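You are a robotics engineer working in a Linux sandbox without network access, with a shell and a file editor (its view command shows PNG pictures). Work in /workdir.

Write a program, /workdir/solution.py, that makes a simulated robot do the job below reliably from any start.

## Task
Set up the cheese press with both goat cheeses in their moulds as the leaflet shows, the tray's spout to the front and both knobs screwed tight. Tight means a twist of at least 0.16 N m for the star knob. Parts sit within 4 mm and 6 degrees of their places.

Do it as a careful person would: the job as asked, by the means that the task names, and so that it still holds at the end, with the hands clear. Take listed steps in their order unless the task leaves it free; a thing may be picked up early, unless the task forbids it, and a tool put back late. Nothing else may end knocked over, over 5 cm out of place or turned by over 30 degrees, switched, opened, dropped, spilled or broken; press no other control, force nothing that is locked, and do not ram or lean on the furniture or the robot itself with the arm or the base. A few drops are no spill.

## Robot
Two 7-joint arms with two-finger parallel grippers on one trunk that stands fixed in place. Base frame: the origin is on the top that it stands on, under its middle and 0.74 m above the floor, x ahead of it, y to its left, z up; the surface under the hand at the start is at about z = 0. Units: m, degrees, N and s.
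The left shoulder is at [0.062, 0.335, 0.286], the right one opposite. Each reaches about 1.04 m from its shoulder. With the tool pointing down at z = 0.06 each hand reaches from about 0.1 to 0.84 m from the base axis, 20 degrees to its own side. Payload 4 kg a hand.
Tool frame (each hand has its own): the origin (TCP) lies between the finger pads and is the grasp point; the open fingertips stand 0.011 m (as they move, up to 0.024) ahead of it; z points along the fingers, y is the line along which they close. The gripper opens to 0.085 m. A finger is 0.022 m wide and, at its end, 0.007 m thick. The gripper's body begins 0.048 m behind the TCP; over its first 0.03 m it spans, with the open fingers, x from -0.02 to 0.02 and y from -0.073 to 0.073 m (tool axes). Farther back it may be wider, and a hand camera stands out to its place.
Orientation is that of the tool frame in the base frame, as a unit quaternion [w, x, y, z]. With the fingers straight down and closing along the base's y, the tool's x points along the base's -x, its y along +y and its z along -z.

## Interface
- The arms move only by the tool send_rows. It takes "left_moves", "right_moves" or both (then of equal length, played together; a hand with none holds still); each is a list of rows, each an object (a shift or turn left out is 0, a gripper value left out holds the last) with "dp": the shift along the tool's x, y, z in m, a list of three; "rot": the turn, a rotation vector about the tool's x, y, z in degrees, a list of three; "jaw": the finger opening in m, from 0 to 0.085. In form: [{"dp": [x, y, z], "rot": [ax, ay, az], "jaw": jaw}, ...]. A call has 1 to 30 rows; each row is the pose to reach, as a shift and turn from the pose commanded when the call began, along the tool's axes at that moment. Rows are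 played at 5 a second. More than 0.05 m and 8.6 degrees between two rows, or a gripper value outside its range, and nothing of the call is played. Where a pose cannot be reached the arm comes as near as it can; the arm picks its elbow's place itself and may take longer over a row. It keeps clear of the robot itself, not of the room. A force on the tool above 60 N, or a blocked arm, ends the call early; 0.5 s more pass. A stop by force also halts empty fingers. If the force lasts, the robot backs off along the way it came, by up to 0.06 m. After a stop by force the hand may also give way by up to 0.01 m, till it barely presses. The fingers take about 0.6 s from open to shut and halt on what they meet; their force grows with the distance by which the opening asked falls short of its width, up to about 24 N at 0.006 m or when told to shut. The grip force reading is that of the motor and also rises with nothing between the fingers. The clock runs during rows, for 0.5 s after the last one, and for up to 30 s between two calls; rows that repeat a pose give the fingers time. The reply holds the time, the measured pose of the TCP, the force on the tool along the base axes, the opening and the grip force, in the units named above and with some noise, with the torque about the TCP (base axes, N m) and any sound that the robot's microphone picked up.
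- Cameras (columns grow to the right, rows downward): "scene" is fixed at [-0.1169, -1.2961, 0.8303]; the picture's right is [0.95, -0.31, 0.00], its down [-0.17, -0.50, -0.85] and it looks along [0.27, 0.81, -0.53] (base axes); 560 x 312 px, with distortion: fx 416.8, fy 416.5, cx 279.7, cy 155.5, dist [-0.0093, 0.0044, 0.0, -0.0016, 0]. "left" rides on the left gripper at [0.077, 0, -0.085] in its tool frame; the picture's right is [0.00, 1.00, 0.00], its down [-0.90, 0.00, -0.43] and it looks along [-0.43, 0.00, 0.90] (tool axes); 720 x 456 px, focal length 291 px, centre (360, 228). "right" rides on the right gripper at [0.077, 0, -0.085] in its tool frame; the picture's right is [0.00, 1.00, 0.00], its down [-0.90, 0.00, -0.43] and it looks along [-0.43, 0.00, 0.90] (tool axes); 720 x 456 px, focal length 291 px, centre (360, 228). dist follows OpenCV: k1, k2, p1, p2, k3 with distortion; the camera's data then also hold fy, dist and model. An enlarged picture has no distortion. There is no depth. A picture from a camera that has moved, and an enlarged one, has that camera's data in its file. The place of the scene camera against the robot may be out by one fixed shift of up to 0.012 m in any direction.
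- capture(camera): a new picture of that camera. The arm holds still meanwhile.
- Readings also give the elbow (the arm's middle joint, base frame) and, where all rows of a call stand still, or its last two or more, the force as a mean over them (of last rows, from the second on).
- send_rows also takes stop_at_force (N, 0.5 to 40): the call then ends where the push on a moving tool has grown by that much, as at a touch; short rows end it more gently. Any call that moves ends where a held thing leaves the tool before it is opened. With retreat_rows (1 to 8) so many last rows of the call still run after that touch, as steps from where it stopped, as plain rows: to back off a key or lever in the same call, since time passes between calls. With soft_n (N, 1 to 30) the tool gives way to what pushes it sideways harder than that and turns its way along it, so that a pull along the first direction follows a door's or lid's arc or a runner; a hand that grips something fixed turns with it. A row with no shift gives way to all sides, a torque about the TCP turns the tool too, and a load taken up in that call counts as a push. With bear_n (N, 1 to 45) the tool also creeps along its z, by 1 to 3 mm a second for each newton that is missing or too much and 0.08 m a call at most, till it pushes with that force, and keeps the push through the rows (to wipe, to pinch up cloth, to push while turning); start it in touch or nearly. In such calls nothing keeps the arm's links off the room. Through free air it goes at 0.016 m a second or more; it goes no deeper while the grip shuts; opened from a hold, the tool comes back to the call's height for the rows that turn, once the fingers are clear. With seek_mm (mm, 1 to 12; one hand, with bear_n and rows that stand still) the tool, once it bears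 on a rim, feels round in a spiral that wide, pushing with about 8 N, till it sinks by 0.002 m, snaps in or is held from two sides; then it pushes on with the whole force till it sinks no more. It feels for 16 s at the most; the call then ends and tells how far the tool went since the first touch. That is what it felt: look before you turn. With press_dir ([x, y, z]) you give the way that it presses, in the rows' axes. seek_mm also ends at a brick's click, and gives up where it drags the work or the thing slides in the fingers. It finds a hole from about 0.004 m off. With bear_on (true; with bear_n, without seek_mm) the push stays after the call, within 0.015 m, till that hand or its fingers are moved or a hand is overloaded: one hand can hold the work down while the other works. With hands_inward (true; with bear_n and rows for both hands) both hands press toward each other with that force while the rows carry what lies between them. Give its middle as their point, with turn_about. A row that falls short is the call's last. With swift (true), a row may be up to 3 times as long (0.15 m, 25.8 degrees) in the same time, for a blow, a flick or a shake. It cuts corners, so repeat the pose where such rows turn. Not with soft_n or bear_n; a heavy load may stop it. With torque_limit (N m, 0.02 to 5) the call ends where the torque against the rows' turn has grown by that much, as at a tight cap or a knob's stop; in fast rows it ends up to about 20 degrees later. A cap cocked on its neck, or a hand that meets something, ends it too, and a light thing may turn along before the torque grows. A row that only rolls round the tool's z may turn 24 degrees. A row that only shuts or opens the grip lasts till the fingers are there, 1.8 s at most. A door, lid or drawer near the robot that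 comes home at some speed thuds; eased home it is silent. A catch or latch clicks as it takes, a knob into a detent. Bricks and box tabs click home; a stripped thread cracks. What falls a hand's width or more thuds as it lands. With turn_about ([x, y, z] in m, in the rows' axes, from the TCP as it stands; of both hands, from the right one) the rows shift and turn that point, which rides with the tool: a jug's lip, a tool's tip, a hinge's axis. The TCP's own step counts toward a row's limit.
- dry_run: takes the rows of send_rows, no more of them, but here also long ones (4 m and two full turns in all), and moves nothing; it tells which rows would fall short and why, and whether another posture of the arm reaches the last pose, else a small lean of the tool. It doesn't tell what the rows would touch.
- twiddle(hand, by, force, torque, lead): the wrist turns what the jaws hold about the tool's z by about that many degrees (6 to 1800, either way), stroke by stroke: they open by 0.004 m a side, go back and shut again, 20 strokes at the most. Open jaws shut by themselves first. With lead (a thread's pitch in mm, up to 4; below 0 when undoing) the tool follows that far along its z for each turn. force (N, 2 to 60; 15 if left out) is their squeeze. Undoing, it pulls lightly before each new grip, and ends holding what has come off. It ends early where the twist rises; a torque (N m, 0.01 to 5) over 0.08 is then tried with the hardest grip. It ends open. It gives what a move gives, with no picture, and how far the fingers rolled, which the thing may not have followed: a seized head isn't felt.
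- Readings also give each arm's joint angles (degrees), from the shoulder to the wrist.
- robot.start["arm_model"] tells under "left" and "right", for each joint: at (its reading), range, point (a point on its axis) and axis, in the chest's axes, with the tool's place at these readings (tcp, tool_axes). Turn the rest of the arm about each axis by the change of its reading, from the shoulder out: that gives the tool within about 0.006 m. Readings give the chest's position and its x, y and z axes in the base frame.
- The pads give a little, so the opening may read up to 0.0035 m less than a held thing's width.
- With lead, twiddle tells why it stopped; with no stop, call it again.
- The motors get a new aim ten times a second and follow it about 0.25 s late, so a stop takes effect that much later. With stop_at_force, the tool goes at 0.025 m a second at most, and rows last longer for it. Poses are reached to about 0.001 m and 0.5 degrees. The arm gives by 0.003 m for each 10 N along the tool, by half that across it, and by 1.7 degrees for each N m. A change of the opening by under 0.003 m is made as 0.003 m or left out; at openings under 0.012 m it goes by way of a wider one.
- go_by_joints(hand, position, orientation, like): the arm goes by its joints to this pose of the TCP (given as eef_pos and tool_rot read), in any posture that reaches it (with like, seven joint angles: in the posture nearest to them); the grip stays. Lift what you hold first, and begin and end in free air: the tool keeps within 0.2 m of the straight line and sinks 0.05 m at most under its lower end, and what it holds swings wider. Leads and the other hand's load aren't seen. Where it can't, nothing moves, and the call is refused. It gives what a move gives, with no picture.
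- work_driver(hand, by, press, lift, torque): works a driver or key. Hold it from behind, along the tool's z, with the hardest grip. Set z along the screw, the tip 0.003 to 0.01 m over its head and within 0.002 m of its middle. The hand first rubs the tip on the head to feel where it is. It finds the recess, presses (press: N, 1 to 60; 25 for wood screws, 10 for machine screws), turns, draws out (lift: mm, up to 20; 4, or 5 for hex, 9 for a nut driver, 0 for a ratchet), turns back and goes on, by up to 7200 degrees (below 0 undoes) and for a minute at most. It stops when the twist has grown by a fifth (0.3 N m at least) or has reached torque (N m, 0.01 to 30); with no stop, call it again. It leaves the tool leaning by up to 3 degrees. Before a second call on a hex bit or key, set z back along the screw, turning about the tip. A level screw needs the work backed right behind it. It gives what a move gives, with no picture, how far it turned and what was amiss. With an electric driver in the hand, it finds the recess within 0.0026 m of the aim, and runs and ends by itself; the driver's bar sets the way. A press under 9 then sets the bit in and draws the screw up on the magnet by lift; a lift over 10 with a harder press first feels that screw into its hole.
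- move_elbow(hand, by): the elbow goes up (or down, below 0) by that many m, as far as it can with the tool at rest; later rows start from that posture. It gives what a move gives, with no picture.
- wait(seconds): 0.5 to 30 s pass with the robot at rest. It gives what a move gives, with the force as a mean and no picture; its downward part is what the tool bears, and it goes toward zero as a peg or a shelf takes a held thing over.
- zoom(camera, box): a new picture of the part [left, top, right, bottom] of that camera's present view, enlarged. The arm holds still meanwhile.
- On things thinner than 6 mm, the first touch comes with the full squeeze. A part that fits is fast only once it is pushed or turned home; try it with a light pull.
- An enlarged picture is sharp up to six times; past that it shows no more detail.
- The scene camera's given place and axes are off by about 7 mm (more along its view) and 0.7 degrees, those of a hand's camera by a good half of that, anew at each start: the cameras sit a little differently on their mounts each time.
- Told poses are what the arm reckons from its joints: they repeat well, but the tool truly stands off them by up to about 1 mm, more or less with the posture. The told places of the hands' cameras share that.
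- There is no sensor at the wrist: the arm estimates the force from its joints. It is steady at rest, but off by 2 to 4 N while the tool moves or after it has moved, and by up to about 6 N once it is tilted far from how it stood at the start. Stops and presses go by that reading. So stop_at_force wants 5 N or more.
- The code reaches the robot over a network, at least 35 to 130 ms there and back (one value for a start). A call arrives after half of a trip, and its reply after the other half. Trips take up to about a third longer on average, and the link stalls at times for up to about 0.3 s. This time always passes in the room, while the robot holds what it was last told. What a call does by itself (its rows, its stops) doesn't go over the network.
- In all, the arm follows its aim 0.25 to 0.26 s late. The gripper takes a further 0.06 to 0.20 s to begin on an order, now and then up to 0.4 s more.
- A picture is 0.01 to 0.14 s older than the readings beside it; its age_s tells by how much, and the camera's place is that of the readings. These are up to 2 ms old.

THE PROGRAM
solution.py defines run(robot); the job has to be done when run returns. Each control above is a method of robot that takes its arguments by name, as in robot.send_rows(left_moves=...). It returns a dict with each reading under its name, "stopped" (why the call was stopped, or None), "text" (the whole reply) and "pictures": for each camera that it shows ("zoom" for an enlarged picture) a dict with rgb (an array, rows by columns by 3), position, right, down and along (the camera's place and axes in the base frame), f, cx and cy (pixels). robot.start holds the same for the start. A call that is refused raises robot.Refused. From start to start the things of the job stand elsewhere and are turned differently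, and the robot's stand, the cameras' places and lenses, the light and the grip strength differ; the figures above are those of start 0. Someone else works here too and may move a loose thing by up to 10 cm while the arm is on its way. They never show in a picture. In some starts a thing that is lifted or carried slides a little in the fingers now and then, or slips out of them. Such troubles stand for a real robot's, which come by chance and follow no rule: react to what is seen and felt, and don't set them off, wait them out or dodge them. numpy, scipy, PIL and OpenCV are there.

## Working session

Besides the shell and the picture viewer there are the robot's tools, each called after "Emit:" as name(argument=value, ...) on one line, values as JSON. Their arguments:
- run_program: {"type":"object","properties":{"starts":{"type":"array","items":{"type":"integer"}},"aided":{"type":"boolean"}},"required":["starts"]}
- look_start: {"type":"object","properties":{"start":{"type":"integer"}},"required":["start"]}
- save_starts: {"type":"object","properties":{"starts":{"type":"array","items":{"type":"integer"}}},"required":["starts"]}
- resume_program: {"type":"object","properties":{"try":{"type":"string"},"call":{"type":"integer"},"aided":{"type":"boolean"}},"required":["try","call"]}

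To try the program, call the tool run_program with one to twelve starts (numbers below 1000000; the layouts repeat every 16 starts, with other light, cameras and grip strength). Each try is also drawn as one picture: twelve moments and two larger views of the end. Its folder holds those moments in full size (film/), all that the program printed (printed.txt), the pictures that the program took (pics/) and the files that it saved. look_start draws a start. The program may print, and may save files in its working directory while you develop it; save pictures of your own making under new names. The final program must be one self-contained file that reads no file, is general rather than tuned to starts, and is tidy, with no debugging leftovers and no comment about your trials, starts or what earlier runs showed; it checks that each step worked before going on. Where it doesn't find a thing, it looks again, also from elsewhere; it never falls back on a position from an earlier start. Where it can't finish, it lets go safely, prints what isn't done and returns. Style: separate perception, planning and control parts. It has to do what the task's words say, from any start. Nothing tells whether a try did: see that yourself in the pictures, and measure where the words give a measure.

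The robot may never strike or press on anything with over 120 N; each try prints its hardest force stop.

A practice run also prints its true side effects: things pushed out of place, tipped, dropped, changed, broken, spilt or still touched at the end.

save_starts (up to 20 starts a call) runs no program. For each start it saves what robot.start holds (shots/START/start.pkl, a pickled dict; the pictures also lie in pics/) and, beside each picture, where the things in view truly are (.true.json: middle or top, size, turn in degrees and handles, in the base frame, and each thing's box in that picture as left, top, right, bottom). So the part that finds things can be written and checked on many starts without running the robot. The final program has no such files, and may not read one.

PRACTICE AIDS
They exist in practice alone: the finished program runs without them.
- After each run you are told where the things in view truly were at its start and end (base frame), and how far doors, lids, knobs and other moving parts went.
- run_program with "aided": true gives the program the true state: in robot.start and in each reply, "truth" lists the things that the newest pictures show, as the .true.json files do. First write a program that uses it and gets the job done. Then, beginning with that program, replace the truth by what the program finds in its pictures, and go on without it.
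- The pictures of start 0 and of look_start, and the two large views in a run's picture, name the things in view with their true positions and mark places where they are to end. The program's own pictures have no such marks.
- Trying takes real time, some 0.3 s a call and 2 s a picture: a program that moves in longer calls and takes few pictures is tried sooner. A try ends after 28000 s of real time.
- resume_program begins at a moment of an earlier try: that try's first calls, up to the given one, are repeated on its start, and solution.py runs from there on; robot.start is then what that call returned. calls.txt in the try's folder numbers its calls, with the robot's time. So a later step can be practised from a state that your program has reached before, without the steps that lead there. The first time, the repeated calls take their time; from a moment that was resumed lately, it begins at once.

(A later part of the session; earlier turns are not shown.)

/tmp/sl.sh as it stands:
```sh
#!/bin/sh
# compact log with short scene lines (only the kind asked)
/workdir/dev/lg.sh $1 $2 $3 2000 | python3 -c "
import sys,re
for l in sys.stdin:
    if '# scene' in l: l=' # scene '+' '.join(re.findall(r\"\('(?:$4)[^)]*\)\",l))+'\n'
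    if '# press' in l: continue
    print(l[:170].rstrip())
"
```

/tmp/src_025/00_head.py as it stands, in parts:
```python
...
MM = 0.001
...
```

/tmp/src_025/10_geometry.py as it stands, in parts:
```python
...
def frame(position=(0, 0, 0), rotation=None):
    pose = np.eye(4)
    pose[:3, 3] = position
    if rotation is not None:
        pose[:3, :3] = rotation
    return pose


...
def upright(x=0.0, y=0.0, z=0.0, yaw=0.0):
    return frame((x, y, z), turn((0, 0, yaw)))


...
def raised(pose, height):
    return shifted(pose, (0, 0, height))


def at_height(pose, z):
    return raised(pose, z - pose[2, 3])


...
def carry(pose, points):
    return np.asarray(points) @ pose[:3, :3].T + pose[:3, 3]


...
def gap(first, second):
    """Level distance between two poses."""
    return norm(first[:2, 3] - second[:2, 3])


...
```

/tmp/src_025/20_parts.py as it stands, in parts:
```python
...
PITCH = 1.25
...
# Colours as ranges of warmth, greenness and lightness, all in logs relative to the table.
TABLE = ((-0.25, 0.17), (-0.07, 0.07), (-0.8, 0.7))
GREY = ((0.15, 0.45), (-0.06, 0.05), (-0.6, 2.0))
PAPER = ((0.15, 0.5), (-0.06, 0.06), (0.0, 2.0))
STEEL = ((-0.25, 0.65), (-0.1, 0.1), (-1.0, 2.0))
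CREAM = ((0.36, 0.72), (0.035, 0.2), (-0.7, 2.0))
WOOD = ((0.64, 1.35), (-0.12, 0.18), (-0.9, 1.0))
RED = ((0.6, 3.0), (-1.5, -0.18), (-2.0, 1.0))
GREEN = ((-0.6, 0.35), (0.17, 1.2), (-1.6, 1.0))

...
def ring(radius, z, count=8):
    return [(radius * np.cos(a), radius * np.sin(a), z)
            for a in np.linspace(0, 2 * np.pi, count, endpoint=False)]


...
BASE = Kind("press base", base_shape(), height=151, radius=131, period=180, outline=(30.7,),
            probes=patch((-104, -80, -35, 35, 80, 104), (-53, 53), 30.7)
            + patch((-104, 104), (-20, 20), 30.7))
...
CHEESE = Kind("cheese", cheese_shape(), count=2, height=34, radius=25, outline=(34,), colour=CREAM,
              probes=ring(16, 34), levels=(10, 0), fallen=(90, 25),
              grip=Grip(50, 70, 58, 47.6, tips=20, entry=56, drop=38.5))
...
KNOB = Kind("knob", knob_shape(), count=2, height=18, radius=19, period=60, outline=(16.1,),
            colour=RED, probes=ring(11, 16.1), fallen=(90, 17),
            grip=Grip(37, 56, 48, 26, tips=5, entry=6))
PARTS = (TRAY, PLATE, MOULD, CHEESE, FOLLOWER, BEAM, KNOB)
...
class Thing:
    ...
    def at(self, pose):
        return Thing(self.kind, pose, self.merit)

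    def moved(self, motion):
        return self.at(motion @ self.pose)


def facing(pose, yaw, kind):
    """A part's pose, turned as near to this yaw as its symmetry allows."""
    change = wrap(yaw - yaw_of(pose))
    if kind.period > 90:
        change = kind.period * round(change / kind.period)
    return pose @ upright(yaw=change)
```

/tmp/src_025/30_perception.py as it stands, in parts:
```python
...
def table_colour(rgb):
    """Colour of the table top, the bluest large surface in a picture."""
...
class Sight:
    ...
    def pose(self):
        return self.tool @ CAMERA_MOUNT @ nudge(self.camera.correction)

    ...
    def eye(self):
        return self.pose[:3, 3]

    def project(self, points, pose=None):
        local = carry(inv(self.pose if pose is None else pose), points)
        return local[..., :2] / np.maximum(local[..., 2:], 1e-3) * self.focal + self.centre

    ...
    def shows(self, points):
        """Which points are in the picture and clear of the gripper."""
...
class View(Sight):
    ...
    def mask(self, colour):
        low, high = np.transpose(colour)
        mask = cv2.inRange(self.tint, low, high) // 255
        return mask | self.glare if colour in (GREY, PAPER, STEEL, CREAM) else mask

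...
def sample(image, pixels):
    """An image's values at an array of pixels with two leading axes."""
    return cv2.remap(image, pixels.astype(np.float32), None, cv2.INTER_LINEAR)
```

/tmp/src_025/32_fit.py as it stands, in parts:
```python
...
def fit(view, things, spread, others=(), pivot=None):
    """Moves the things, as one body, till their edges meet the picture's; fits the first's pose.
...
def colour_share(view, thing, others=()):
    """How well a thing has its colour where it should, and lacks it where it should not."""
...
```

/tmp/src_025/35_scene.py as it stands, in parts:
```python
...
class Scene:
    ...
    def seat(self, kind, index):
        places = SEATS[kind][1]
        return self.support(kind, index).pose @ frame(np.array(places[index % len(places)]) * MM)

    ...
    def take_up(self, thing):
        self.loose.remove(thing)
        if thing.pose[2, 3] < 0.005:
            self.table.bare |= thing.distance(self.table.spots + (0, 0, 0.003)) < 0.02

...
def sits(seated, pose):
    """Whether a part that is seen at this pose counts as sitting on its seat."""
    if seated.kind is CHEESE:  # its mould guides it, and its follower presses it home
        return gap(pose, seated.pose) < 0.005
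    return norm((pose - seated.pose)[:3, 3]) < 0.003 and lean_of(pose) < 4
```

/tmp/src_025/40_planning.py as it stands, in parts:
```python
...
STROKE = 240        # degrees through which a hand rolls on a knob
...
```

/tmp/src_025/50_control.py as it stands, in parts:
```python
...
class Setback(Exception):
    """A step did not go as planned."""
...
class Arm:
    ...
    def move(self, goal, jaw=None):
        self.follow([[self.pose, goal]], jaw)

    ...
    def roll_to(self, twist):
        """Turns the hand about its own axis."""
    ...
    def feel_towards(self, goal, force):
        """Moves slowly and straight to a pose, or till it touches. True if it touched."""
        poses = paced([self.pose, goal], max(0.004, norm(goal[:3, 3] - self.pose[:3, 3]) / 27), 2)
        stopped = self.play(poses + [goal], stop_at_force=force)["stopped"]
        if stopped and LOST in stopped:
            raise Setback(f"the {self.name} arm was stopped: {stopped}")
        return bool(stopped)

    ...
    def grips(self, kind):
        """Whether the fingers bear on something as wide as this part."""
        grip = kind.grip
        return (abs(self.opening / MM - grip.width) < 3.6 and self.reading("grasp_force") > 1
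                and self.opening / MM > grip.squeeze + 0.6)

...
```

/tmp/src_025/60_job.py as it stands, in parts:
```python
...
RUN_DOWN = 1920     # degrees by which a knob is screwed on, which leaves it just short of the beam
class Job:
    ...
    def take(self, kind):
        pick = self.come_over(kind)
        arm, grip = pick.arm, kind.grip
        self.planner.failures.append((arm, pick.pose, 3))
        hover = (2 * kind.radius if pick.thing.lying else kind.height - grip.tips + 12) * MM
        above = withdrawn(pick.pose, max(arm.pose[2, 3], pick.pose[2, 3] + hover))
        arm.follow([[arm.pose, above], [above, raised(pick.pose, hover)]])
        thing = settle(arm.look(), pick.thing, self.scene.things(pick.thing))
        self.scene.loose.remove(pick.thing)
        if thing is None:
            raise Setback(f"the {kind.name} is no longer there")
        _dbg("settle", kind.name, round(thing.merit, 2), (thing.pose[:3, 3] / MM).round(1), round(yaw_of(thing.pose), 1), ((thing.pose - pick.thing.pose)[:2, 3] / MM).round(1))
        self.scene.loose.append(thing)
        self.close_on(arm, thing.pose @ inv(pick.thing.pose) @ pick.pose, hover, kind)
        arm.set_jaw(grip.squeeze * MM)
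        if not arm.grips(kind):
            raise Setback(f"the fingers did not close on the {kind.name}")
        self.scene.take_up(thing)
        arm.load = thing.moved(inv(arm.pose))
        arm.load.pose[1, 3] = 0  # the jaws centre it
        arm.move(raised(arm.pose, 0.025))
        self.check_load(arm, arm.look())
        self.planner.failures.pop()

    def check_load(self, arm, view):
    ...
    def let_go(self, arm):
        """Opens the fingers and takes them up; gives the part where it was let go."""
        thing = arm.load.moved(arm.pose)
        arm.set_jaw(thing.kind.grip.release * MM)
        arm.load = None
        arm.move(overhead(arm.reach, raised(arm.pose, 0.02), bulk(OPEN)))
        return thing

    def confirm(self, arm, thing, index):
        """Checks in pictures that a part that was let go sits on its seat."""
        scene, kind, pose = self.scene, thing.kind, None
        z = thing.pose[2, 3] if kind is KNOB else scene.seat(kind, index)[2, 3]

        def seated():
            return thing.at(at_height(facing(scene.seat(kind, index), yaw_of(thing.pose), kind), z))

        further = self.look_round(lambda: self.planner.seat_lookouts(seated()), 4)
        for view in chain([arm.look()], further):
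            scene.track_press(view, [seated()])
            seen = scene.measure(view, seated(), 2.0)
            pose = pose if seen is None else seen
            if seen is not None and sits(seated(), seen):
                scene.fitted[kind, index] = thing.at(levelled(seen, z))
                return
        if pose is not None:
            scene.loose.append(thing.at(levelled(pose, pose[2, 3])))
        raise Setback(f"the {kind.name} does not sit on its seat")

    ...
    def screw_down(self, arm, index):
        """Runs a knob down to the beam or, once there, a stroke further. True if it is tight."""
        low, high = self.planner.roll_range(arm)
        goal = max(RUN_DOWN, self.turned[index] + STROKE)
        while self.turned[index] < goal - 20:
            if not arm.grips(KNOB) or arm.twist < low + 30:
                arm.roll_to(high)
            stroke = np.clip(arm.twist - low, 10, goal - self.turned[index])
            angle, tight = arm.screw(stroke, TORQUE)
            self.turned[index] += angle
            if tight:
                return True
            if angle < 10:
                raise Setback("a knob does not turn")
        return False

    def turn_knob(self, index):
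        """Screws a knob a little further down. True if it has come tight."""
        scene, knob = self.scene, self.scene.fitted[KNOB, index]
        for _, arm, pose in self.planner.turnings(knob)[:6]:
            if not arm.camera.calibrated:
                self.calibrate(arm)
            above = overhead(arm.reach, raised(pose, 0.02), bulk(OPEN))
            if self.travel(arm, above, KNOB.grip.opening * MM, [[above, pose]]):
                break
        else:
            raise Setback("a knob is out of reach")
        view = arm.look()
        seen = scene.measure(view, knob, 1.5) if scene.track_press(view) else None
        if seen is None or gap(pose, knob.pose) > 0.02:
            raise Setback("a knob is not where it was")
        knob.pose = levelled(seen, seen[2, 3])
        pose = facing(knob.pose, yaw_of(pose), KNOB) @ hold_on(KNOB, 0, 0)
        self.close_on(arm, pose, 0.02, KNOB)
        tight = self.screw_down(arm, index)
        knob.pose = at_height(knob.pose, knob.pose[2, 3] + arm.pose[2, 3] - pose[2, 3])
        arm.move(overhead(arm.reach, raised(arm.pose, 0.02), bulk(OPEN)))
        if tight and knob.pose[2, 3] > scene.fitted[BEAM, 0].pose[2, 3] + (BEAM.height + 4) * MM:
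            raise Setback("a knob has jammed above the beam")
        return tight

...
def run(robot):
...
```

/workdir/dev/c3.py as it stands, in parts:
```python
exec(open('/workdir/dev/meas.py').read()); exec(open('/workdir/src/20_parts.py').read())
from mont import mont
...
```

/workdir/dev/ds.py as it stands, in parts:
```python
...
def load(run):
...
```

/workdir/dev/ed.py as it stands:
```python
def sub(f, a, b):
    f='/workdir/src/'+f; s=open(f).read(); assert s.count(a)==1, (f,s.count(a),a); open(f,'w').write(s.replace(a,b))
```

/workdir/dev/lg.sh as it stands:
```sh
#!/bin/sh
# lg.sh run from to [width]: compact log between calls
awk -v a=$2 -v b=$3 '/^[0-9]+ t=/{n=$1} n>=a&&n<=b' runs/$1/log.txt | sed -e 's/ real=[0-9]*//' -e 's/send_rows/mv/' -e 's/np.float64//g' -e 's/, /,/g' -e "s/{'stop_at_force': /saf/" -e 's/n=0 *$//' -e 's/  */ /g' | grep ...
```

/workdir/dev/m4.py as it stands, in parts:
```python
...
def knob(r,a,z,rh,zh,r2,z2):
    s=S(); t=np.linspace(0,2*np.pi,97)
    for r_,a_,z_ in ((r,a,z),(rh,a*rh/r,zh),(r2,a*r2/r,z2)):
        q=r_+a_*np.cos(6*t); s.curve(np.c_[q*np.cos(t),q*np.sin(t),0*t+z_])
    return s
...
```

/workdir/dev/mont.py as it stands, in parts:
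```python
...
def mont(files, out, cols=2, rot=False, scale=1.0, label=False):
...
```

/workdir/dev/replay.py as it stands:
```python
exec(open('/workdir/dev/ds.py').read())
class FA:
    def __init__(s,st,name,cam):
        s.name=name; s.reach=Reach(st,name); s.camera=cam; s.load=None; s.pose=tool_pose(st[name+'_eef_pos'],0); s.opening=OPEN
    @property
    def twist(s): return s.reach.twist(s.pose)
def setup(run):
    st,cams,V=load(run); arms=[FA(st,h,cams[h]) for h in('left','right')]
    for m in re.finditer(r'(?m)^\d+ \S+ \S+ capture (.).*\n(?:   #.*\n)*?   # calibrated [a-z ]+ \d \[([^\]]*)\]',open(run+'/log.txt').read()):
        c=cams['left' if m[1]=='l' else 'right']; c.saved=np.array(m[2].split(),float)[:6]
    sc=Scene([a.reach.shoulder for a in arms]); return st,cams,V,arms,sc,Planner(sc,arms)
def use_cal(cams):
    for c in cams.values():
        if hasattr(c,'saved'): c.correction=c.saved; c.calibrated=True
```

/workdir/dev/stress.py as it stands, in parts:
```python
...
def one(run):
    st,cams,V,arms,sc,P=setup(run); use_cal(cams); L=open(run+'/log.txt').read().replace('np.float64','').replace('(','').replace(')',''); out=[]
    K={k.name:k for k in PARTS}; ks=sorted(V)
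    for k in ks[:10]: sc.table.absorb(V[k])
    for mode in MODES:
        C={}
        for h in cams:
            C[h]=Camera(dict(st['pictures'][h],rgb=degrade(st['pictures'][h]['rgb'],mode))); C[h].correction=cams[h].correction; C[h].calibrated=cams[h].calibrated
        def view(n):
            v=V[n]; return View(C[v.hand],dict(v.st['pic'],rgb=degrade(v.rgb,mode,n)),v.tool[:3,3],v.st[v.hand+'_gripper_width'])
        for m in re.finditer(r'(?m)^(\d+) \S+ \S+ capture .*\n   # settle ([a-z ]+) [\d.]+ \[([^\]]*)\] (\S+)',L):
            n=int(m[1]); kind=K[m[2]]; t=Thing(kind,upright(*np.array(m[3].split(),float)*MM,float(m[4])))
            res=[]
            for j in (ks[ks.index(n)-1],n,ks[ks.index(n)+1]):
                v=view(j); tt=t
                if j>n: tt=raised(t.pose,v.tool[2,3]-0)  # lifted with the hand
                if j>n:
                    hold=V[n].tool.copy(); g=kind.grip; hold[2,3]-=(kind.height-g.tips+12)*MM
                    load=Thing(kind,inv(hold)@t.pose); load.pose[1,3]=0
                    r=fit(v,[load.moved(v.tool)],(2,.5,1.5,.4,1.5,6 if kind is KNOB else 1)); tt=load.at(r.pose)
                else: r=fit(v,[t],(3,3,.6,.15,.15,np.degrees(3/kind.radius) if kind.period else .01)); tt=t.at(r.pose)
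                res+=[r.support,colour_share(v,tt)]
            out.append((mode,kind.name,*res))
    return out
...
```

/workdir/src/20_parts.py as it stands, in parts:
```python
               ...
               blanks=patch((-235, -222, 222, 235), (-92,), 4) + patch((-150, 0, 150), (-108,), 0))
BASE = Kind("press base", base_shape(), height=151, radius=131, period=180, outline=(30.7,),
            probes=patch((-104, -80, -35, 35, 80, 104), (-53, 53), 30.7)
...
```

```bash
cd /workdir; grep "# press" -B1 runs/025_start39/log.txt | grep -o "^[0-9]* t\|# press.*" | paste - - | awk '{k=$8" "$9; print}' | cut -c1-80 | awk 'NR%6==1' | head -24; dev/lg.sh 025_start39 385 428 210 | grep -v "# scene" | sed -e 's/ T=[-0-9.]*//' 
```

```text
24 t	# press 0.8 1.0 0.13 [ 231.5 -157.5   -7. ] -110.74
# press 0.69 0.53 0.13 [ 235.8 -157.7   -0.4] -110.19	# press 0.83 0.17 0.82 [ 2
# press 0.75 0.6 0.09 [ 235.3 -158.8   -0.4] -110.49	# press 0.7 0.42 0.06 [ 235
164 t	# press 0.65 0.67 0.08 [ 236.  -157.7   -0.6] -110.22
218 t	# press 0.64 0.65 0.06 [ 235.2 -158.7   -0.9] -110.57
266 t	# press 0.68 0.55 0.06 [ 234.9 -159.    -0.2] -110.43
335 t	# press 0.73 0.33 0.14 [ 235.5 -159.1   -0.6] -110.42
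401 t	# press 0.69 0.29 0.07 [ 234.8 -158.6   -0.8] -110.62
432 t	# press 0.67 0.07 0.39 [ 362.  -189.3    0.2] -51.18
451 t	# press 0.57 0.37 0.41 [ 364.5 -188.9    0.1] -50.73
471 t	# press 0.0 0.0 inf [ 362.4 -189.9    0. ] -50.89
490 t	# press 0.96 0.01 1.07 [ 362.8 -189.7   -0.1] -51.07
508 t	# press 0.57 0.3 0.39 [ 364.5 -188.     1.1] -50.65
526 t	# press 0.54 0.34 0.44 [ 363.7 -189.     0.4] -51.33
385 t=761.8 twiddle r n=0 {'by': 240.390166231016,'torque': 0.25,'lead': 1.25} p=[205.1,-237.9,174.6] F=[0.9,-0.3,2.5] w=0.054 g=0.0 j=[33,-8,2,142,0,45,-120] fingers rolled: 240.0 strokes: 2
386 t=765.6 mv r n=14 p=[204.7,-237.7,174.1] F=[-0.1,0.3,0.1] w=0.054 g=0.1 j=[141,-51,55,143,42,76,41]
387 t=776.2 twiddle r n=0 {'by': 240.0378808595405,'torque': 0.25,'lead': 1.25} p=[205.0,-238.6,173.6] F=[0.1,-0.4,0.0] w=0.054 g=0.1 j=[33,-8,2,142,0,45,-120] fingers rolled: 240.0 strokes: 2
388 t=780.0 mv r n=14 p=[205.2,-238.4,173.7] F=[0.2,0.2,0.1] w=0.054 g=0.0 j=[142,-52,55,143,42,76,41]
389 t=790.6 twiddle r n=0 {'by': 240.7058908414778,'torque': 0.25,'lead': 1.25} p=[204.7,-238.2,173.9] F=[0.1,0.7,0.5] w=0.054 g=0.1 j=[33,-8,2,142,0,45,-120] fingers rolled: 241.0 strokes: 2
390 t=794.4 mv r n=14 p=[204.6,-237.9,173.4] F=[0.7,-1.2,-0.6] w=0.054 g=0.0 j=[142,-51,56,143,42,76,41]
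391 t=802.0 twiddle r n=0 {'by': 79.0,'torque': 0.25,'lead': 1.25} p=[205.3,-237.7,173.3] F=[0.4,0.6,0.3] w=0.054 g=0.0 j=[102,-19,55,143,20,48,11] fingers rolled: 79.0 strokes: 2
392 t=803.2 mv r n=2 p=[205.2,-237.7,173.3] F=[0.5,0.6,0.2] w=0.0481 g=0.0 j=[102,-19,56,143,20,48,11]
393 t=804.5 mv r n=3 p=[205.0,-238.3,213.6] F=[0.3,-1.0,0.0] w=0.0481 g=0.1 j=[98,-24,45,138,19,61,8]
394 t=804.5 capture r 
 # press 0.76 0.24 0.1 [ 234.8 -158.8 -1.1] -110.45
 # measure knob 0.76 1.0 1.0 [ 1.1 -1.2 -3.5] [-0.6 -0.5 -0.7]
395 t=806.9 move_elbow r n=0 {'by': 0.3} p=[205.2,-238.1,213.5] F=[0.8,0.2,1.0] w=0.0481 g=0.1 j=[76,-18,34,137,11,57,23] right hand out of reach,approached as far as the arm can: row 1
397 t=809.2 mv r n=6 p=[205.4,-238.3,210.7] F=[-0.9,-0.4,1.7] w=0.0847 g=0.1 j=[74,-16,32,137,10,57,15]
398 t=809.2 capture r 
 # press 0.75 0.24 0.09 [ 235. -158.6 -0.4] -110.49
 # measure knob 0.8 1.0 1.0 [ 0.6 -1.1 -3.5] [-0.7 -0.4 -0.4]
400 t=811.9 mv r n=6 p=[276.1,-201.7,209.2] F=[-0.3,-0.8,1.6] w=0.0847 g=0.1 j=[72,-2,41,128,2,53,28]
401 t=811.9 capture r 
 # press 0.69 0.29 0.07 [ 234.8 -158.6 -0.8] -110.62
 # measure knob 0.8 1.0 1.0 [ 0.7 -3.2 -2.8] [-0.9 -0.3 -1.3]
402 t=814.4 mv r n=5 p=[276.3,-202.5,299.9] F=[0.4,-0.1,-0.6] w=0.0847 g=0.1 j=[75,-10,38,115,6,73,21]
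403 t=817.1 go_by_joints r n=0 {'position': [0.2763,-0.2025,0.2999],'orientation': [0.0,0.863,0.504,0.001],'like': [30.57626674593827,-10.2,0.0,115.1,0.0,72.9,29.994332095451966]} p=[276.3,-202.3,299.4] F=[1.4,
405 t=819.9 mv r n=10 p=[239.8,-130.6,210.1] F=[-0.2,0.5,0.9] w=0.0847 g=0.1 j=[40,2,-8,124,1,54,29]
406 t=819.9 capture r 
 # press 0.75 0.33 0.09 [ 235.1 -158.8 -0.5] -110.5
 # measure knob 0.77 1.0 1.0 [ 2.9 -2.6 -2.7] [-0.5 -0.4 0.2]
408 t=822.7 mv r n=6 p=[168.7,-167.6,210.0] F=[0.9,0.3,0.8] w=0.0847 g=0.0 j=[43,-8,-11,134,-2,54,33]
409 t=822.7 capture r 
 # press 0.66 0.34 0.07 [ 234.6 -158.7 -0.9] -110.43
 # measure knob 0.78 1.0 1.0 [ 3. -1.1 -2.8] [-0.1 -1. -1.3]
 # SETBACK the knob does not sit on its seat
411 t=826.8 mv r n=8 p=[205.0,-234.8,189.4] F=[-0.5,-0.5,0.6] w=0.056 g=0.1 j=[33,-9,0,139,0,50,38]
412 t=826.8 capture r 
 # press 0.76 0.21 0.1 [ 234.9 -158.7 -0.7] -110.47
413 t=829.6 mv r n=3 p=[205.5,-236.4,194.7] F=[-1.1,0.5,0.7] w=0.056 g=0.1 j=[33,-10,1,139,0,51,39]
414 t=829.6 capture r 
 # settle knob 0.79 [ 205.7 -236.4 141.7] 116.6 [-0.1 -0. ]
415 t=830.8 mv r n=2 p=[205.4,-236.4,194.6] F=[-0.9,0.3,0.5] w=0.056 g=0.1 j=[33,-10,1,139,0,51,39]
416 t=833.2 mv r n=9 saf8} p=[206.4,-236.3,168.5] F=[-0.3,0.1,0.6] w=0.056 g=0.0 j=[33,-6,0,142,1,44,38]
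417 t=834.2 mv r n=2 p=[206.5,-236.2,169.7] F=[0.7,-0.1,0.5] w=0.056 g=0.1 j=[33,-6,1,142,0,44,40]
418 t=835.2 mv r n=2 p=[205.2,-236.3,169.6] F=[1.0,0.3,1.1] w=0.056 g=0.1 j=[33,-7,1,142,0,44,39]
419 t=836.2 mv r n=2 p=[205.6,-236.5,169.1] F=[0.0,-0.4,1.1] w=0.056 g=0.1 j=[33,-6,1,142,0,44,39]
420 t=837.6 mv r n=2 p=[205.5,-236.4,169.1] F=[-0.5,0.1,1.4] w=0.0355 g=33.4 j=[33,-6,1,142,0,44,39]
421 t=838.8 mv r n=3 p=[203.7,-236.9,193.2] F=[1.7,2.3,-21.7] w=0.0355 g=34.3 j=[33,-10,0,139,0,52,39]
422 t=838.8 capture r 
 # held knob [0.64,0.79,0.81] 0.86 1.0 [-3.64 0.17 3.96] [-0.02 -7.43 0.28]
424 t=843.1 mv r n=14 p=[400.6,-235.7,213.1] F=[0.7,0.3,0.9] w=0.026 g=0.1 j=[23,7,9,118,-2,46,2] stopped in row 14 (right hand): the held thing left the tool; the commanded pose is now the measured one
 # SETBACK the right arm was stopped: stopped in row 14 (right hand): the held thing left the tool; the commanded pose is now the measured one
425 t=844.3 mv r n=2 p=[401.1,-235.7,213.2] F=[0.1,-0.5,1.4] w=0.0401 g=0.1 j=[23,7,9,118,-2,46,2]
426 t=844.3 capture r 
 # press 0.05 0.24 0.16 [ 234.2 -158.4 0. ] -110.42
428 t=850.9 mv r n=10 p=[420.5,-213.1,359.3] F=[-1.2,1.4,1.3] w=0.0851 g=0.1 j=[24,9,7,87,-1,84,2]
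```

View /workdir/runs/025_start39/film.png

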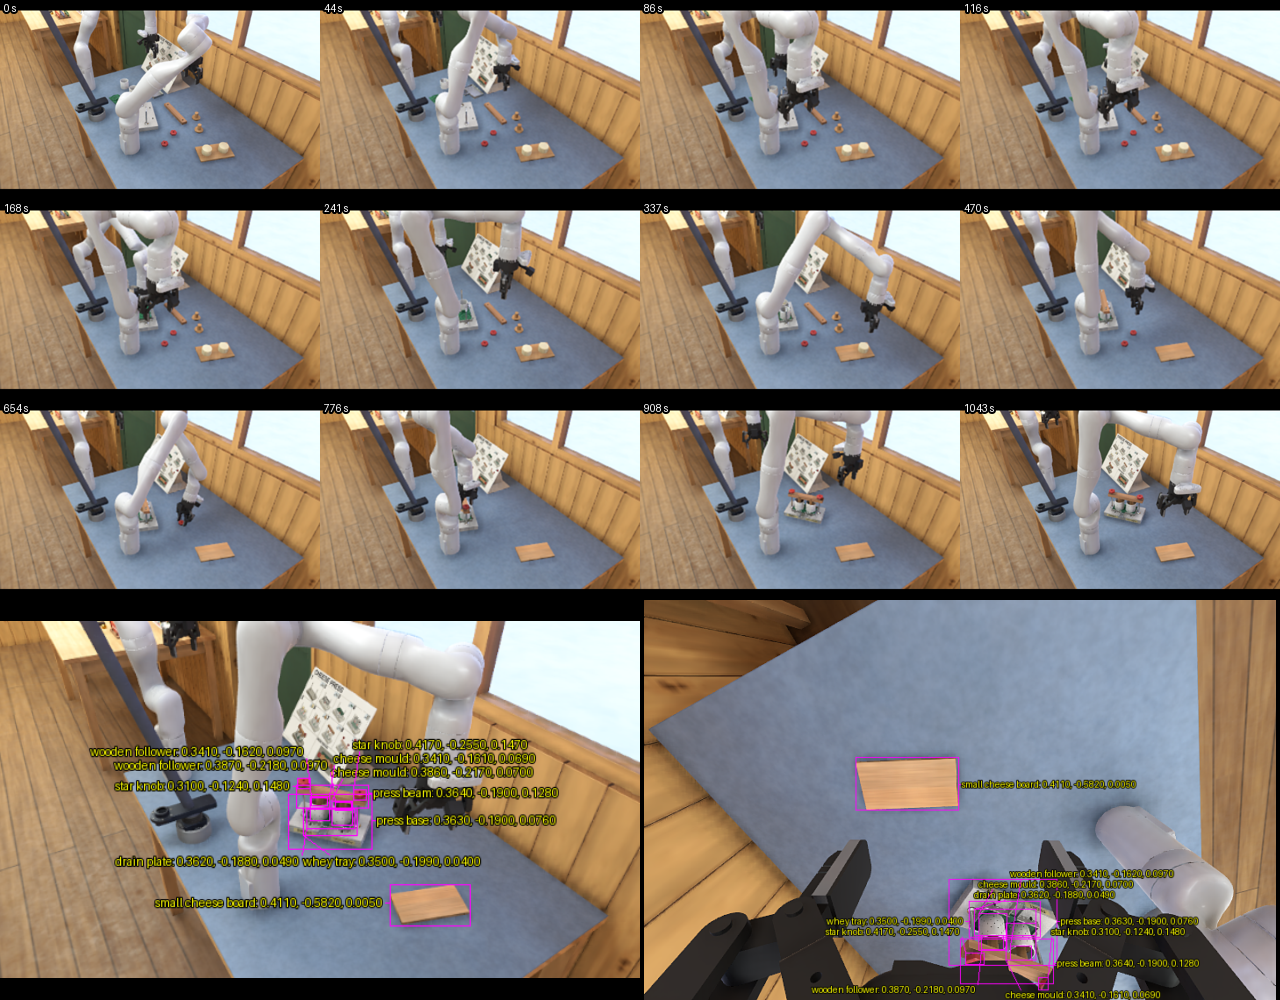

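```bash
cd /workdir; dev/lg.sh 025_start39 356 386 200 | grep -v "# scene\|# press" | sed -e 's/ T=[-0-9.]*//' -e "s/,'torque': 0.25,'lead': 1.25//" -e 's/ t=[0-9.]*//' -e 's/\(\.[0-9]\)[0-9]\{5,\}/\1/g'; echo; grep -h -B0 "# measure knob" runs/02[045]_*/log.txt | awk '{print}' | sed 's/.*\[\([^]]*\)\] \[.*/\1/' | awk '{printf "%s ", $3} END{print ""}' | tr ' ' '\n' | sort -n | uniq -c | awk '{printf "%s:%s ", $2,$1}'
```

```text
357 mv r n=6 p=[390.6,-320.3,188.0] F=[0.6,-0.3,0.6] w=0.056 g=0.1 j=[15,12,16,118,-4,51,4]
358 capture r 
359 mv r n=7 p=[392.1,-319.3,53.2] F=[0.2,-1.9,2.1] w=0.056 g=0.0 j=[9,30,10,127,-13,24,11]
360 capture r 
 # settle knob 0.87 [ 392.3 -319.8 0. ] 45.2 [-0.3 -0.1]
361 mv r n=2 p=[392.6,-319.8,52.6] F=[-0.5,0.2,1.9] w=0.056 g=0.0 j=[9,30,10,127,-12,24,11]
362 mv r n=9 saf8} p=[392.3,-319.9,27.3] F=[0.1,-0.8,1.9] w=0.056 g=0.0 j=[8,34,8,128,-14,19,12]
363 mv r n=2 p=[392.3,-320.2,28.7] F=[0.7,-0.2,2.3] w=0.056 g=0.0 j=[7,33,8,129,-14,18,13]
364 mv r n=2 p=[392.3,-320.2,28.6] F=[0.7,-0.2,2.1] w=0.0355 g=34.3 j=[7,33,8,129,-14,18,13]
365 mv r n=3 p=[392.6,-320.1,53.7] F=[0.2,0.8,-1.7] w=0.0355 g=33.9 j=[9,29,10,128,-12,23,11]
366 capture r 
 # held knob [0.8,0.8,0.8] 0.86 0.77 [-0.13 0.12 -0.07] [ 0.01 -0.1 0.05]
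368 mv r n=20 p=[205.7,-236.9,206.7] F=[-0.1,0.7,0.4] w=0.0355 g=34.0 j=[32,-12,1,137,-1,54,39]
369 capture r 
 # held knob [0.78,0.78,0.78] 0.86 1.0 [-0.18 0.04 0.2 ] [-0.03 -0.05 0.07]
370 mv r n=2 p=[205.4,-237.8,206.7] F=[0.0,0.4,0.7] w=0.0355 g=34.6 j=[32,-12,0,137,0,54,38]
371 mv r n=3 p=[204.8,-238.0,186.9] F=[-0.4,-0.6,1.3] w=0.0355 g=33.8 j=[32,-10,0,140,0,49,38]
372 capture r 
 # held knob [0.77,0.78,0.78] 0.86 1.0 [-0.14 0.01 0.15] [-0.04 -0.11 0.06]
373 mv r n=2 p=[205.2,-237.8,184.3] F=[-0.7,-1.7,0.4] w=0.0355 g=34.4 j=[32,-10,1,141,-1,48,40]
374 mv r n=6 saf6} p=[205.0,-238.4,173.7] F=[0.0,0.5,1.8] w=0.0355 g=33.7 j=[32,-7,1,142,-1,45,39] stopped in row 5 (right hand): the force on the tool changed by as much as was asked;
 # insert knob True -0.2 [-0.3 -0.3]
375 twiddle r n=0 {'by': 158.0} p=[205.8,-238.6,173.1] F=[-0.7,1.9,-0.2] w=0.054 g=0.0 j=[3,-8,-24,141,-5,45,-112] fingers rolled: 158.0 strokes
376 mv r n=13 p=[205.8,-238.7,173.6] F=[-0.1,1.2,-0.1] w=0.054 g=0.2 j=[132,-42,59,143,39,66,53]
377 twiddle r n=0 {'by': 240.2} p=[204.9,-237.4,173.6] F=[-0.5,0.6,0.1] w=0.054 g=0.1 j=[30,-8,-1,142,-1,45,-120] fingers rolled: 240.0 strokes
378 mv r n=14 p=[205.2,-237.3,173.6] F=[0.4,0.3,0.4] w=0.054 g=0.1 j=[141,-50,56,143,42,75,42]
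379 twiddle r n=0 {'by': 240.6} p=[204.8,-238.4,174.0] F=[1.4,0.2,0.1] w=0.054 g=0.1 j=[33,-8,2,142,0,45,-120] fingers rolled: 241.0 strokes: 2
380 mv r n=14 p=[204.5,-238.0,173.8] F=[0.9,0.4,0.1] w=0.054 g=0.0 j=[141,-51,55,143,42,76,42]
381 twiddle r n=0 {'by': 240.6} p=[204.8,-237.8,173.9] F=[-0.1,0.2,1.8] w=0.054 g=0.1 j=[34,-8,2,142,0,45,-120] fingers rolled: 241.0 strokes: 
382 mv r n=14 p=[204.7,-238.2,174.6] F=[0.8,-0.6,-1.0] w=0.054 g=0.0 j=[141,-51,55,143,42,76,40]
383 twiddle r n=0 {'by': 240.0} p=[205.4,-238.6,174.6] F=[1.5,0.3,1.2] w=0.054 g=0.1 j=[33,-8,2,142,0,45,-120] fingers rolled: 240.0 strokes: 2
384 mv r n=14 p=[205.4,-238.6,174.5] F=[0.1,-0.5,0.8] w=0.054 g=0.0 j=[141,-51,55,143,42,76,41]
385 twiddle r n=0 {'by': 240.3} p=[205.1,-237.9,174.6] F=[0.9,-0.3,2.5] w=0.054 g=0.0 j=[33,-8,2,142,0,45,-120] fingers rolled: 240.0 strokes: 2
386 mv r n=14 p=[204.7,-237.7,174.1] F=[-0.1,0.3,0.1] w=0.054 g=0.1 j=[141,-51,55,143,42,76,41]

-3.5:2 -2.8:2 -2.7:1 -2.6:2 -2.2:2 -2.1:3 -2.:1 -1.9:1 -1.8:2 -1.7:2 -1.6:3 -1.5:1 -1.4:4 -1.3:1 -1.2:2 -1.1:2 -1.:2 -0.9:3 -0.8:4 -0.7:16 -0.6:7 -0.5:11 -0.4:10 -0.3:12 -0.2:7 -0.1:5 :124 -0.:2 0.:1 0.1:7 0.2:2 0.3:2 0.5:2 
```

```bash
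cd /workdir; /tmp/sl.sh 025_start32 0 60 'chee' | grep scene | uniq -c;  /tmp/sl.sh 025_start32 150 216 'chee' | grep -v "dry_run\| mv " | sed -e 's/ T=[-0-9.]*//' -e 's/ F=[^ ]*//' -e 's/ t=[0-9.]*//'| cut -c1-130
```

```text
     14  # scene
152 capture l
 # scene
155 capture r
 # scene
156 go_by_joints r n=0 {'position': [0.2836,-0.6373,0.36],'orientation': [0.0,0.891,-0.454,0.001],'like': [-54.02882033427501,10.0
159 capture r
 # scene ('chee',299,-602,0,0.48)
164 capture r
 # scene
167 capture r
 # scene
170 capture l
 # scene
173 capture r
 # scene ('chee',299,-601,0,0.5)
176 capture r
 # scene
179 capture r
 # scene
182 capture l
 # scene
185 capture r
 # scene ('chee',300,-601,0,0.49)
188 capture r
 # scene
191 capture r
 # scene ('chee_',344,-609,173,0.54)
194 capture r
 # scene
195 move_elbow r n=0 {'by': 0.3} p=[212.2,-592.0,191.5] w=0.0703 g=0.2 j=[27,-14,119,139,-39,38,117] right hand out of reach,appro
197 go_by_joints r n=0 {'position': [0.1364,-0.5813,0.2997],'orientation': [0.023,0.952,-0.062,0.301],'like': [-113.83542437359348
200 capture r
 # scene ('chee',186,-567,0,0.64)
203 capture r
 # scene ('chee',299,-602,0,0.77)
206 capture r
 # scene ('chee',297,-602,0,0.45)
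 # SETBACK no cheese was found within reach
209 capture r
 # scene ('chee',296,-602,0,0.45)
211 capture r
 # SETBACK the cheese is no longer there
214 capture r
 # scene
```

```bash
cd /workdir; cat > /tmp/t32.py <<'E'
exec(open('/workdir/dev/replay.py').read())
st,cams,V,arms,sc,P=setup('runs/025_start32'); use_cal(cams)
print({h:c.white for h,c in cams.items()})
ims=[st['pictures']['right']['rgb'][...,::-1].copy()]
for n in (159,200,203,206,211):
    v=V[n]; im=v.rgb[...,::-1].copy(); m=v.mask(CREAM)>0; im[m]=im[m]*.5+(127,0,127); ims.append(im)
    for xy in ((.186,-.569),(.3,-.602)):
        t=Thing(CHEESE,upright(*xy,.01)); r=fit(v,[t],(3,3,.6,.15,.15,.01))
        px=v.project(carry(r.pose,np.array(CHEESE.probes)*MM))[None]
        print(n,round(r.support,2),round(r.visible,2),round(colour_share(v,t.at(r.pose)),2),np.median(sample(v.tint,px)[0],0),np.median(sample(v.rgb,px)[0],0), 'table here',table_colour(v.rgb))
mont(ims,'/workdir/dev/a.png',3,scale=0.7)
E
python3 /tmp/t32.py
```

```text
{'left': array([126., 134., 147.]), 'right': array([143., 149., 162.])}
159 0.59 0.34 0.0 [ 0.29 -0.03 -1.12] [53.  45.5 44. ] table here [134. 139. 150.]
159 0.64 0.82 0.5 [0.35 0.07 0.39] [243. 227. 194.] table here [134. 139. 150.]
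200 0.72 1.0 0.64 [0.28 0.06 0.46] [255.  246.  216.5] table here [138. 144. 157.]
200 0.6 1.0 0.5 [0.34 0.07 0.44] [254. 239. 204.] table here [138. 144. 157.]
203 0.74 1.0 0.33 [0.33 0.06 0.34] [229.  215.5 186.5] table here [130. 136. 150.]
203 0.77 1.0 0.88 [0.42 0.07 0.28] [226. 205. 168.] table here [130. 136. 150.]
206 0.74 1.0 0.25 [0.33 0.06 0.41] [247.5 232.  199. ] table here [138. 144. 158.]
206 0.78 1.0 0.39 [0.35 0.06 0.41] [248.  232.5 199. ] table here [138. 144. 158.]
211 0.58 0.71 0.48 [0.36 0.06 0.31] [227. 210. 178.] table here [124. 129. 140.]
211 0.6 1.0 0.88 [0.49 0.06 0.09] [194.5 168.  134.5] table here [124. 129. 140.]
```

View /workdir/dev/a.png

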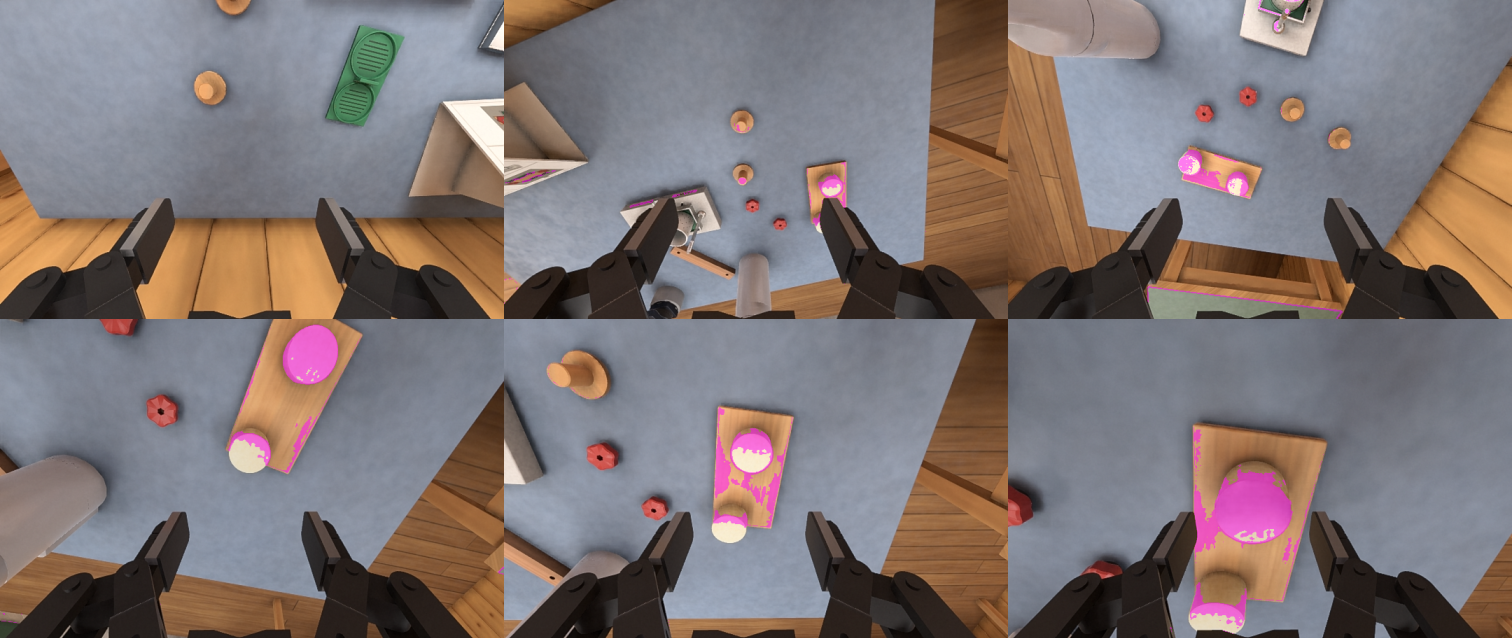

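```bash
cd /workdir; cat > /tmp/col2.py <<'E'
exec(open('/workdir/dev/replay.py').read())
def _dbg(*a): pass
from multiprocessing import Pool
def one(run):
    st,cams,V,arms,sc,P=setup(run); use_cal(cams); L=open(run+'/log.txt').read().replace('np.float64','').replace('(','').replace(')',''); out=[]
    K={k.name:k for k in PARTS}; ks=sorted(V); T=[]
    for m in re.finditer(r'(?m)^(\d+) \S+ \S+ capture .*\n   # settle ([a-z ]+) [\d.]+ \[([^\]]*)\] (\S+)',L):
        T.append((int(m[1]),Thing(K[m[2]],upright(*np.array(m[3].split(),float)*MM,float(m[4])))))
    m=list(re.finditer(r'# press (0.[7-9]\d*) (0.[5-9]\d*) \S+ \[([^\]]*)\] (\S+)',L))
    if m: T.append((60,Thing(BASE,upright(*np.array(m[-1][3].split(),float)[:2]*MM,0,float(m[-1][4])))))
    scn=[int(x) for x in re.findall(r'(?m)^(\d+) \S+ \S+ capture .*\n(?:   # (?:press|labels).*\n)*   # scene',L)]
    for n,t in T:
        for j in [k for k in scn if k<n]+[n]*(n in V and t.kind is not BASE):
            v=V[j]
            if gap(v.pose,t.pose)>1.1*v.eye[2] or v.shows(t.outline).mean()<.8: continue
            r=fit(v,[t],(2,2,.6,.15,.15,np.degrees(2/t.kind.radius) if t.kind.period else .01))
            if r.support<.55: continue
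            pts=carry(r.pose,np.array(t.kind.probes)*MM); px=v.project(pts[v.shows(pts)])[None]
            ringp=carry(t.pose,np.array(ring(t.kind.radius+25,0,16))*MM); ringp=ringp[v.shows(ringp)]; tb=sample(v.tint,v.project(ringp)[None])[0]
            out.append((t.kind.name,*np.median(sample(v.tint,px)[0],0),sample(v.glare,px).mean(),*np.median(tb,0),run[-11:],j))
    return out
runs=sorted(glob.glob('/workdir/runs/02[045]_*')+glob.glob('/workdir/runs/017_*'))
with Pool(2) as p: R=sum(p.map(one,runs),[])
pickle.dump(R,open('/tmp/col.pkl','wb'))
for name in sorted({r[0] for r in R}):
    a=np.array([r[1:8] for r in R if r[0]==name and r[4]<.5]); print(f'{name:12}',len(a),*[np.percentile(a[:,i],[0,1,50,99,100]).round(2) for i in range(3)])
a=np.array([r[1:8] for r in R if r[0] in('mould','knob')]); print('table',*[np.percentile(a[:,i],[0,1,10,50,90,99,100]).round(2) for i in (4,5,6)])
print([np.round(r[1:8],2).tolist()+list(r[8:]) for r in sorted([r for r in R if r[0] in('mould','press base') and r[4]<.5],key=lambda r:r[1])[:6]])
E
time python3 /tmp/col2.py
```

```text
beam         212 [0.69 0.71 0.81 0.89 0.94] [-0.02 -0.02  0.    0.02  0.02] [-0.46 -0.27  0.01  0.22  0.25]
cheese       351 [0.31 0.33 0.5  0.58 0.61] [0.05 0.05 0.07 0.08 0.09] [0.09 0.19 0.46 0.62 0.63]
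drain plate  222 [-0.13 -0.12  0.01  0.11  0.11] [0.24 0.26 0.38 0.54 0.54] [-0.71 -0.67 -0.36  0.02  0.11]
follower     448 [0.74 0.75 0.89 1.03 1.07] [0.01 0.02 0.05 0.07 0.08] [-0.38 -0.34 -0.04  0.23  0.32]
knob         561 [0.82 0.85 1.11 1.51 1.58] [-0.49 -0.48 -0.37 -0.28 -0.25] [-1.05 -0.69 -0.26  0.06  0.11]
mould        288 [0.15 0.18 0.27 0.34 0.36] [-0.01 -0.01  0.    0.02  0.02] [-0.    0.06  0.4   0.66  0.66]
press base   152 [0.24 0.24 0.31 0.37 0.38] [-0.01 -0.01  0.01  0.02  0.02] [0.19 0.2  0.37 0.52 0.56]
tray         174 [0.05 0.09 0.31 0.49 0.56] [-0.05 -0.04 -0.    0.02  0.03] [-0.4  -0.33  0.06  0.49  0.53]
table [-0.04 -0.03 -0.02  0.01  0.04  0.06  0.09] [-0.02 -0.01 -0.01 -0.    0.01  0.01  0.02] [-0.49 -0.34 -0.21 -0.03  0.11  0.2   0.27]
[[0.15, 0.01, 0.14, 0.0, -0.02, -0.0, -0.12, '025_start32', 7], [0.16, 0.01, 0.15, 0.0, -0.01, 0.0, -0.11, '025_start32', 7], [0.17, 0.0, 0.34, 0.38, 0.01, 0.0, 0.08, '020_start15', 137], [0.18, 0.01, 0.43, 0.0, -0.02, -0.0, 0.09, '025_start25', 25], [0.19, 0.0, 0.18, 0.0, -0.03, 0.0, -0.16, '024_start26', 11], [0.2, 0.01, 0.28, 0.12, -0.03, 0.01, -0.04, '020_start15', 15]]
real	2m18.452s
user	4m21.093s
sys	0m8.119s
```

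```bash
cd /workdir; cat > /tmp/e4.py <<'E'
exec(open('/workdir/dev/ed.py').read())
sub('20_parts.py','TABLE = ((-0.25, 0.17), (-0.07, 0.07), (-0.8, 0.7))','TABLE = ((-0.25, 0.13), (-0.07, 0.07), (-0.8, 0.5))')
sub('20_parts.py','GREY = ((0.15, 0.45), (-0.06, 0.05)','GREY = ((0.08, 0.48), (-0.06, 0.05)')
sub('20_parts.py','PAPER = ((0.15, 0.5)','PAPER = ((0.1, 0.5)')
sub('20_parts.py','CREAM = ((0.36, 0.72)','CREAM = ((0.18, 0.72)')
sub('20_parts.py','WOOD = ((0.64, 1.35)','WOOD = ((0.58, 1.35)')
sub('20_parts.py','(-1.5, -0.18)','(-1.5, -0.15)')
sub('20_parts.py','(0.17, 1.2)','(0.14, 1.2)')
sub('60_job.py','''        self.scene.take_up(thing)
        arm.load = thing.moved(inv(arm.pose))
        arm.load.pose[1, 3] = 0  # the jaws centre it
        arm.move(raised(arm.pose, 0.025))
''','''        self.scene.take_up(thing)
        arm.load = thing.moved(inv(arm.pose))
        arm.load.pose[1, 3] = 0  # the jaws centre it
        if arm.feel_towards(raised(arm.pose, 0.025), 12):
            self.let_go(arm)
            raise Setback(f"the {kind.name} does not come free")
''')
sub('60_job.py','''        z = thing.pose[2, 3] if kind is KNOB else scene.seat(kind, index)[2, 3]
''','''        z = scene.seat(kind, index)[2, 3] - (lead(self.turned[index]) if kind is KNOB else 0)
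''')
sub('60_job.py','''        goal = max(RUN_DOWN, self.turned[index] + STROKE)
        while self.turned[index] < goal - 20:
            if not arm.grips(KNOB) or arm.twist < low + 30:
                arm.roll_to(high)
''','''        goal = max(RUN_DOWN, self.turned[index] + STROKE)
        top = raised(arm.pose, lead(self.turned[index]))
        while self.turned[index] < goal - 20:
            if not arm.grips(KNOB) or arm.twist < low + 30:
                arm.roll_to(high)
                place = raised(top, -lead(self.turned[index]))[:3, 3]
                if norm(arm.pose[:3, 3] - place) > 0.002:
                    arm.move(frame(place, arm.pose[:3, :3]))
''')
sub('60_job.py','''        tight = self.screw_down(arm, index)
        knob.pose = at_height(knob.pose, knob.pose[2, 3] + arm.pose[2, 3] - pose[2, 3])
''','''        before = self.turned[index]
        tight = self.screw_down(arm, index)
        knob.pose = raised(knob.pose, -lead(self.turned[index] - before))
''')
sub('20_parts.py','''def facing(pose, yaw, kind):''','''def lead(angle):
    """How far a knob goes down its rod when it is turned by this angle."""
    return angle / 360 * PITCH * MM


def facing(pose, yaw, kind):''')
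sub('35_scene.py','''    if seated.kind is CHEESE:  # its mould guides it, and its follower presses it home
        return gap(pose, seated.pose) < 0.005
''','''    if seated.kind in (CHEESE, KNOB):  # mould or rod guides it, and it is pressed home later
        return gap(pose, seated.pose) < 0.005
''')
E
python3 /tmp/e4.py; awk 'length>100 && !/_dbg/ {print FILENAME": "FNR}' src/*.py; python3 dev/lint.py; grep -h -A3 "twiddle" runs/02[045]_*/log.txt | grep -c "torque asked"; for r in 025_start42 025_start19 025_start43; do dev/lg.sh $r 300 500 400 | grep "twiddle\|measure knob" | sed -e 's/.*twiddle \(.\).*p=\(\[[^]]*\]\).*rolled: \([0-9]*\).*\(torque asked\)*/\1 \2 \3/' | cut -c1-60| sed 's/ # measure knob/M/' | awk '{printf "%s | ", $0}' | sed -e 's/\[[-0-9.]*,[-0-9.]*,/[/g' | cut -c1-1200; echo; done
```

```text
undefined set()
unused []
attrs? ['append', 'pop', 'remove', 'update']
59
r [170.0] 240 | r [169.4] 240 | r [168.9] 240 | r [167.6] 240 | r [166.9] 240 | r [166.1] 138 | M 0.71 1.0 1.0 [-0. -0. 0.1] [ 0.1 0. -0.7] | r [172.1] 106 | r [171.6] 240 | r [171.3] 240 | r [170.4] 240 | r [169.4] 240 | r [169.0] 240 | r [168.4] 240 | r [168.0] 240 | r [167.5] 134 | M 0.62 1.0 1.0 [ 0.5 -0.4 -0.7] [-0.1 -0. -2.  | M 0.71 1.0 1.0 [ 0.1 -0. 0.1] [0.1 0.1 0.1] | r [165.3] 202 | M 0.63 1.0 1.0 [ 0.3 -0.1 -0.3] [-0.1 -0. -0.5 | r [166.8] 202 | 

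r [173.0] 240 | r [172.0] 240 | r [171.8] 240 | r [170.5] 240 | r [169.7] 240 | r [169.6] 72 | M 0.73 1.0 1.0 [-0.3 -0.1 -0.5] [ 0. -0. -0.] | r [173.0] 189 | r [172.7] 240 | r [171.9] 240 | r [170.8] 240 | r [170.6] 240 | r [169.6] 240 | r [169.1] 240 | r [168.4] 240 | r [168.4] 51 | M 0.88 1.0 1.0 [ 0.5 0. -1. ] [ 0.2 0. -3.9] | M 0.87 1.0 1.0 [ 0. -0.1 -0.7] [ 0.2 -0. 0.1] | r [166.2] 201 | M 0.7 1.0 1.0 [-0. -0.3 0.1] [0. 0.1 0.3] | r [166.3] 240 | M 0.76 1.0 1.0 [ 0.3 0.2 -0.2] [-0.1 0.2 2.7] | r [166.0] 2 | M 0.71 1.0 1.0 [-0.1 0.3 -0. ] [ 0. -0. 5.6] | r [167.3] 1 | 

r [173.2] 46 | r [172.4] 240 | r [171.3] 240 | r [170.6] 240 | r [169.9] 240 | r [169.2] 240 | r [168.4] 240 | r [167.3] 240 | r [167.1] 194 | M 0.78 1.0 1.0 [-0.3 -0.1 -0.3] [-0. -0. -0.] | l [172.3] 124 | l [171.9] 240 | l [171.1] 240 | l [170.8] 240 | l [169.7] 240 | l [169.0] 241 | l [168.2] 240 | l [167.3] 240 | l [167.0] 115 | M 0.66 1.0 1.0 [ 0.3 -0.5 -0.1] [ 0.2 -0. -0.4 | M 0.61 1.0 1.0 [ 0. 0.1 -0.2] [ 0.1 -0. -0.6] | l [165.5] 201 | M 0.81 1.0 1.0 [ 0.2 0.2 -0.3] [0. 0. 0.] | l [165.7] 202 | 
```

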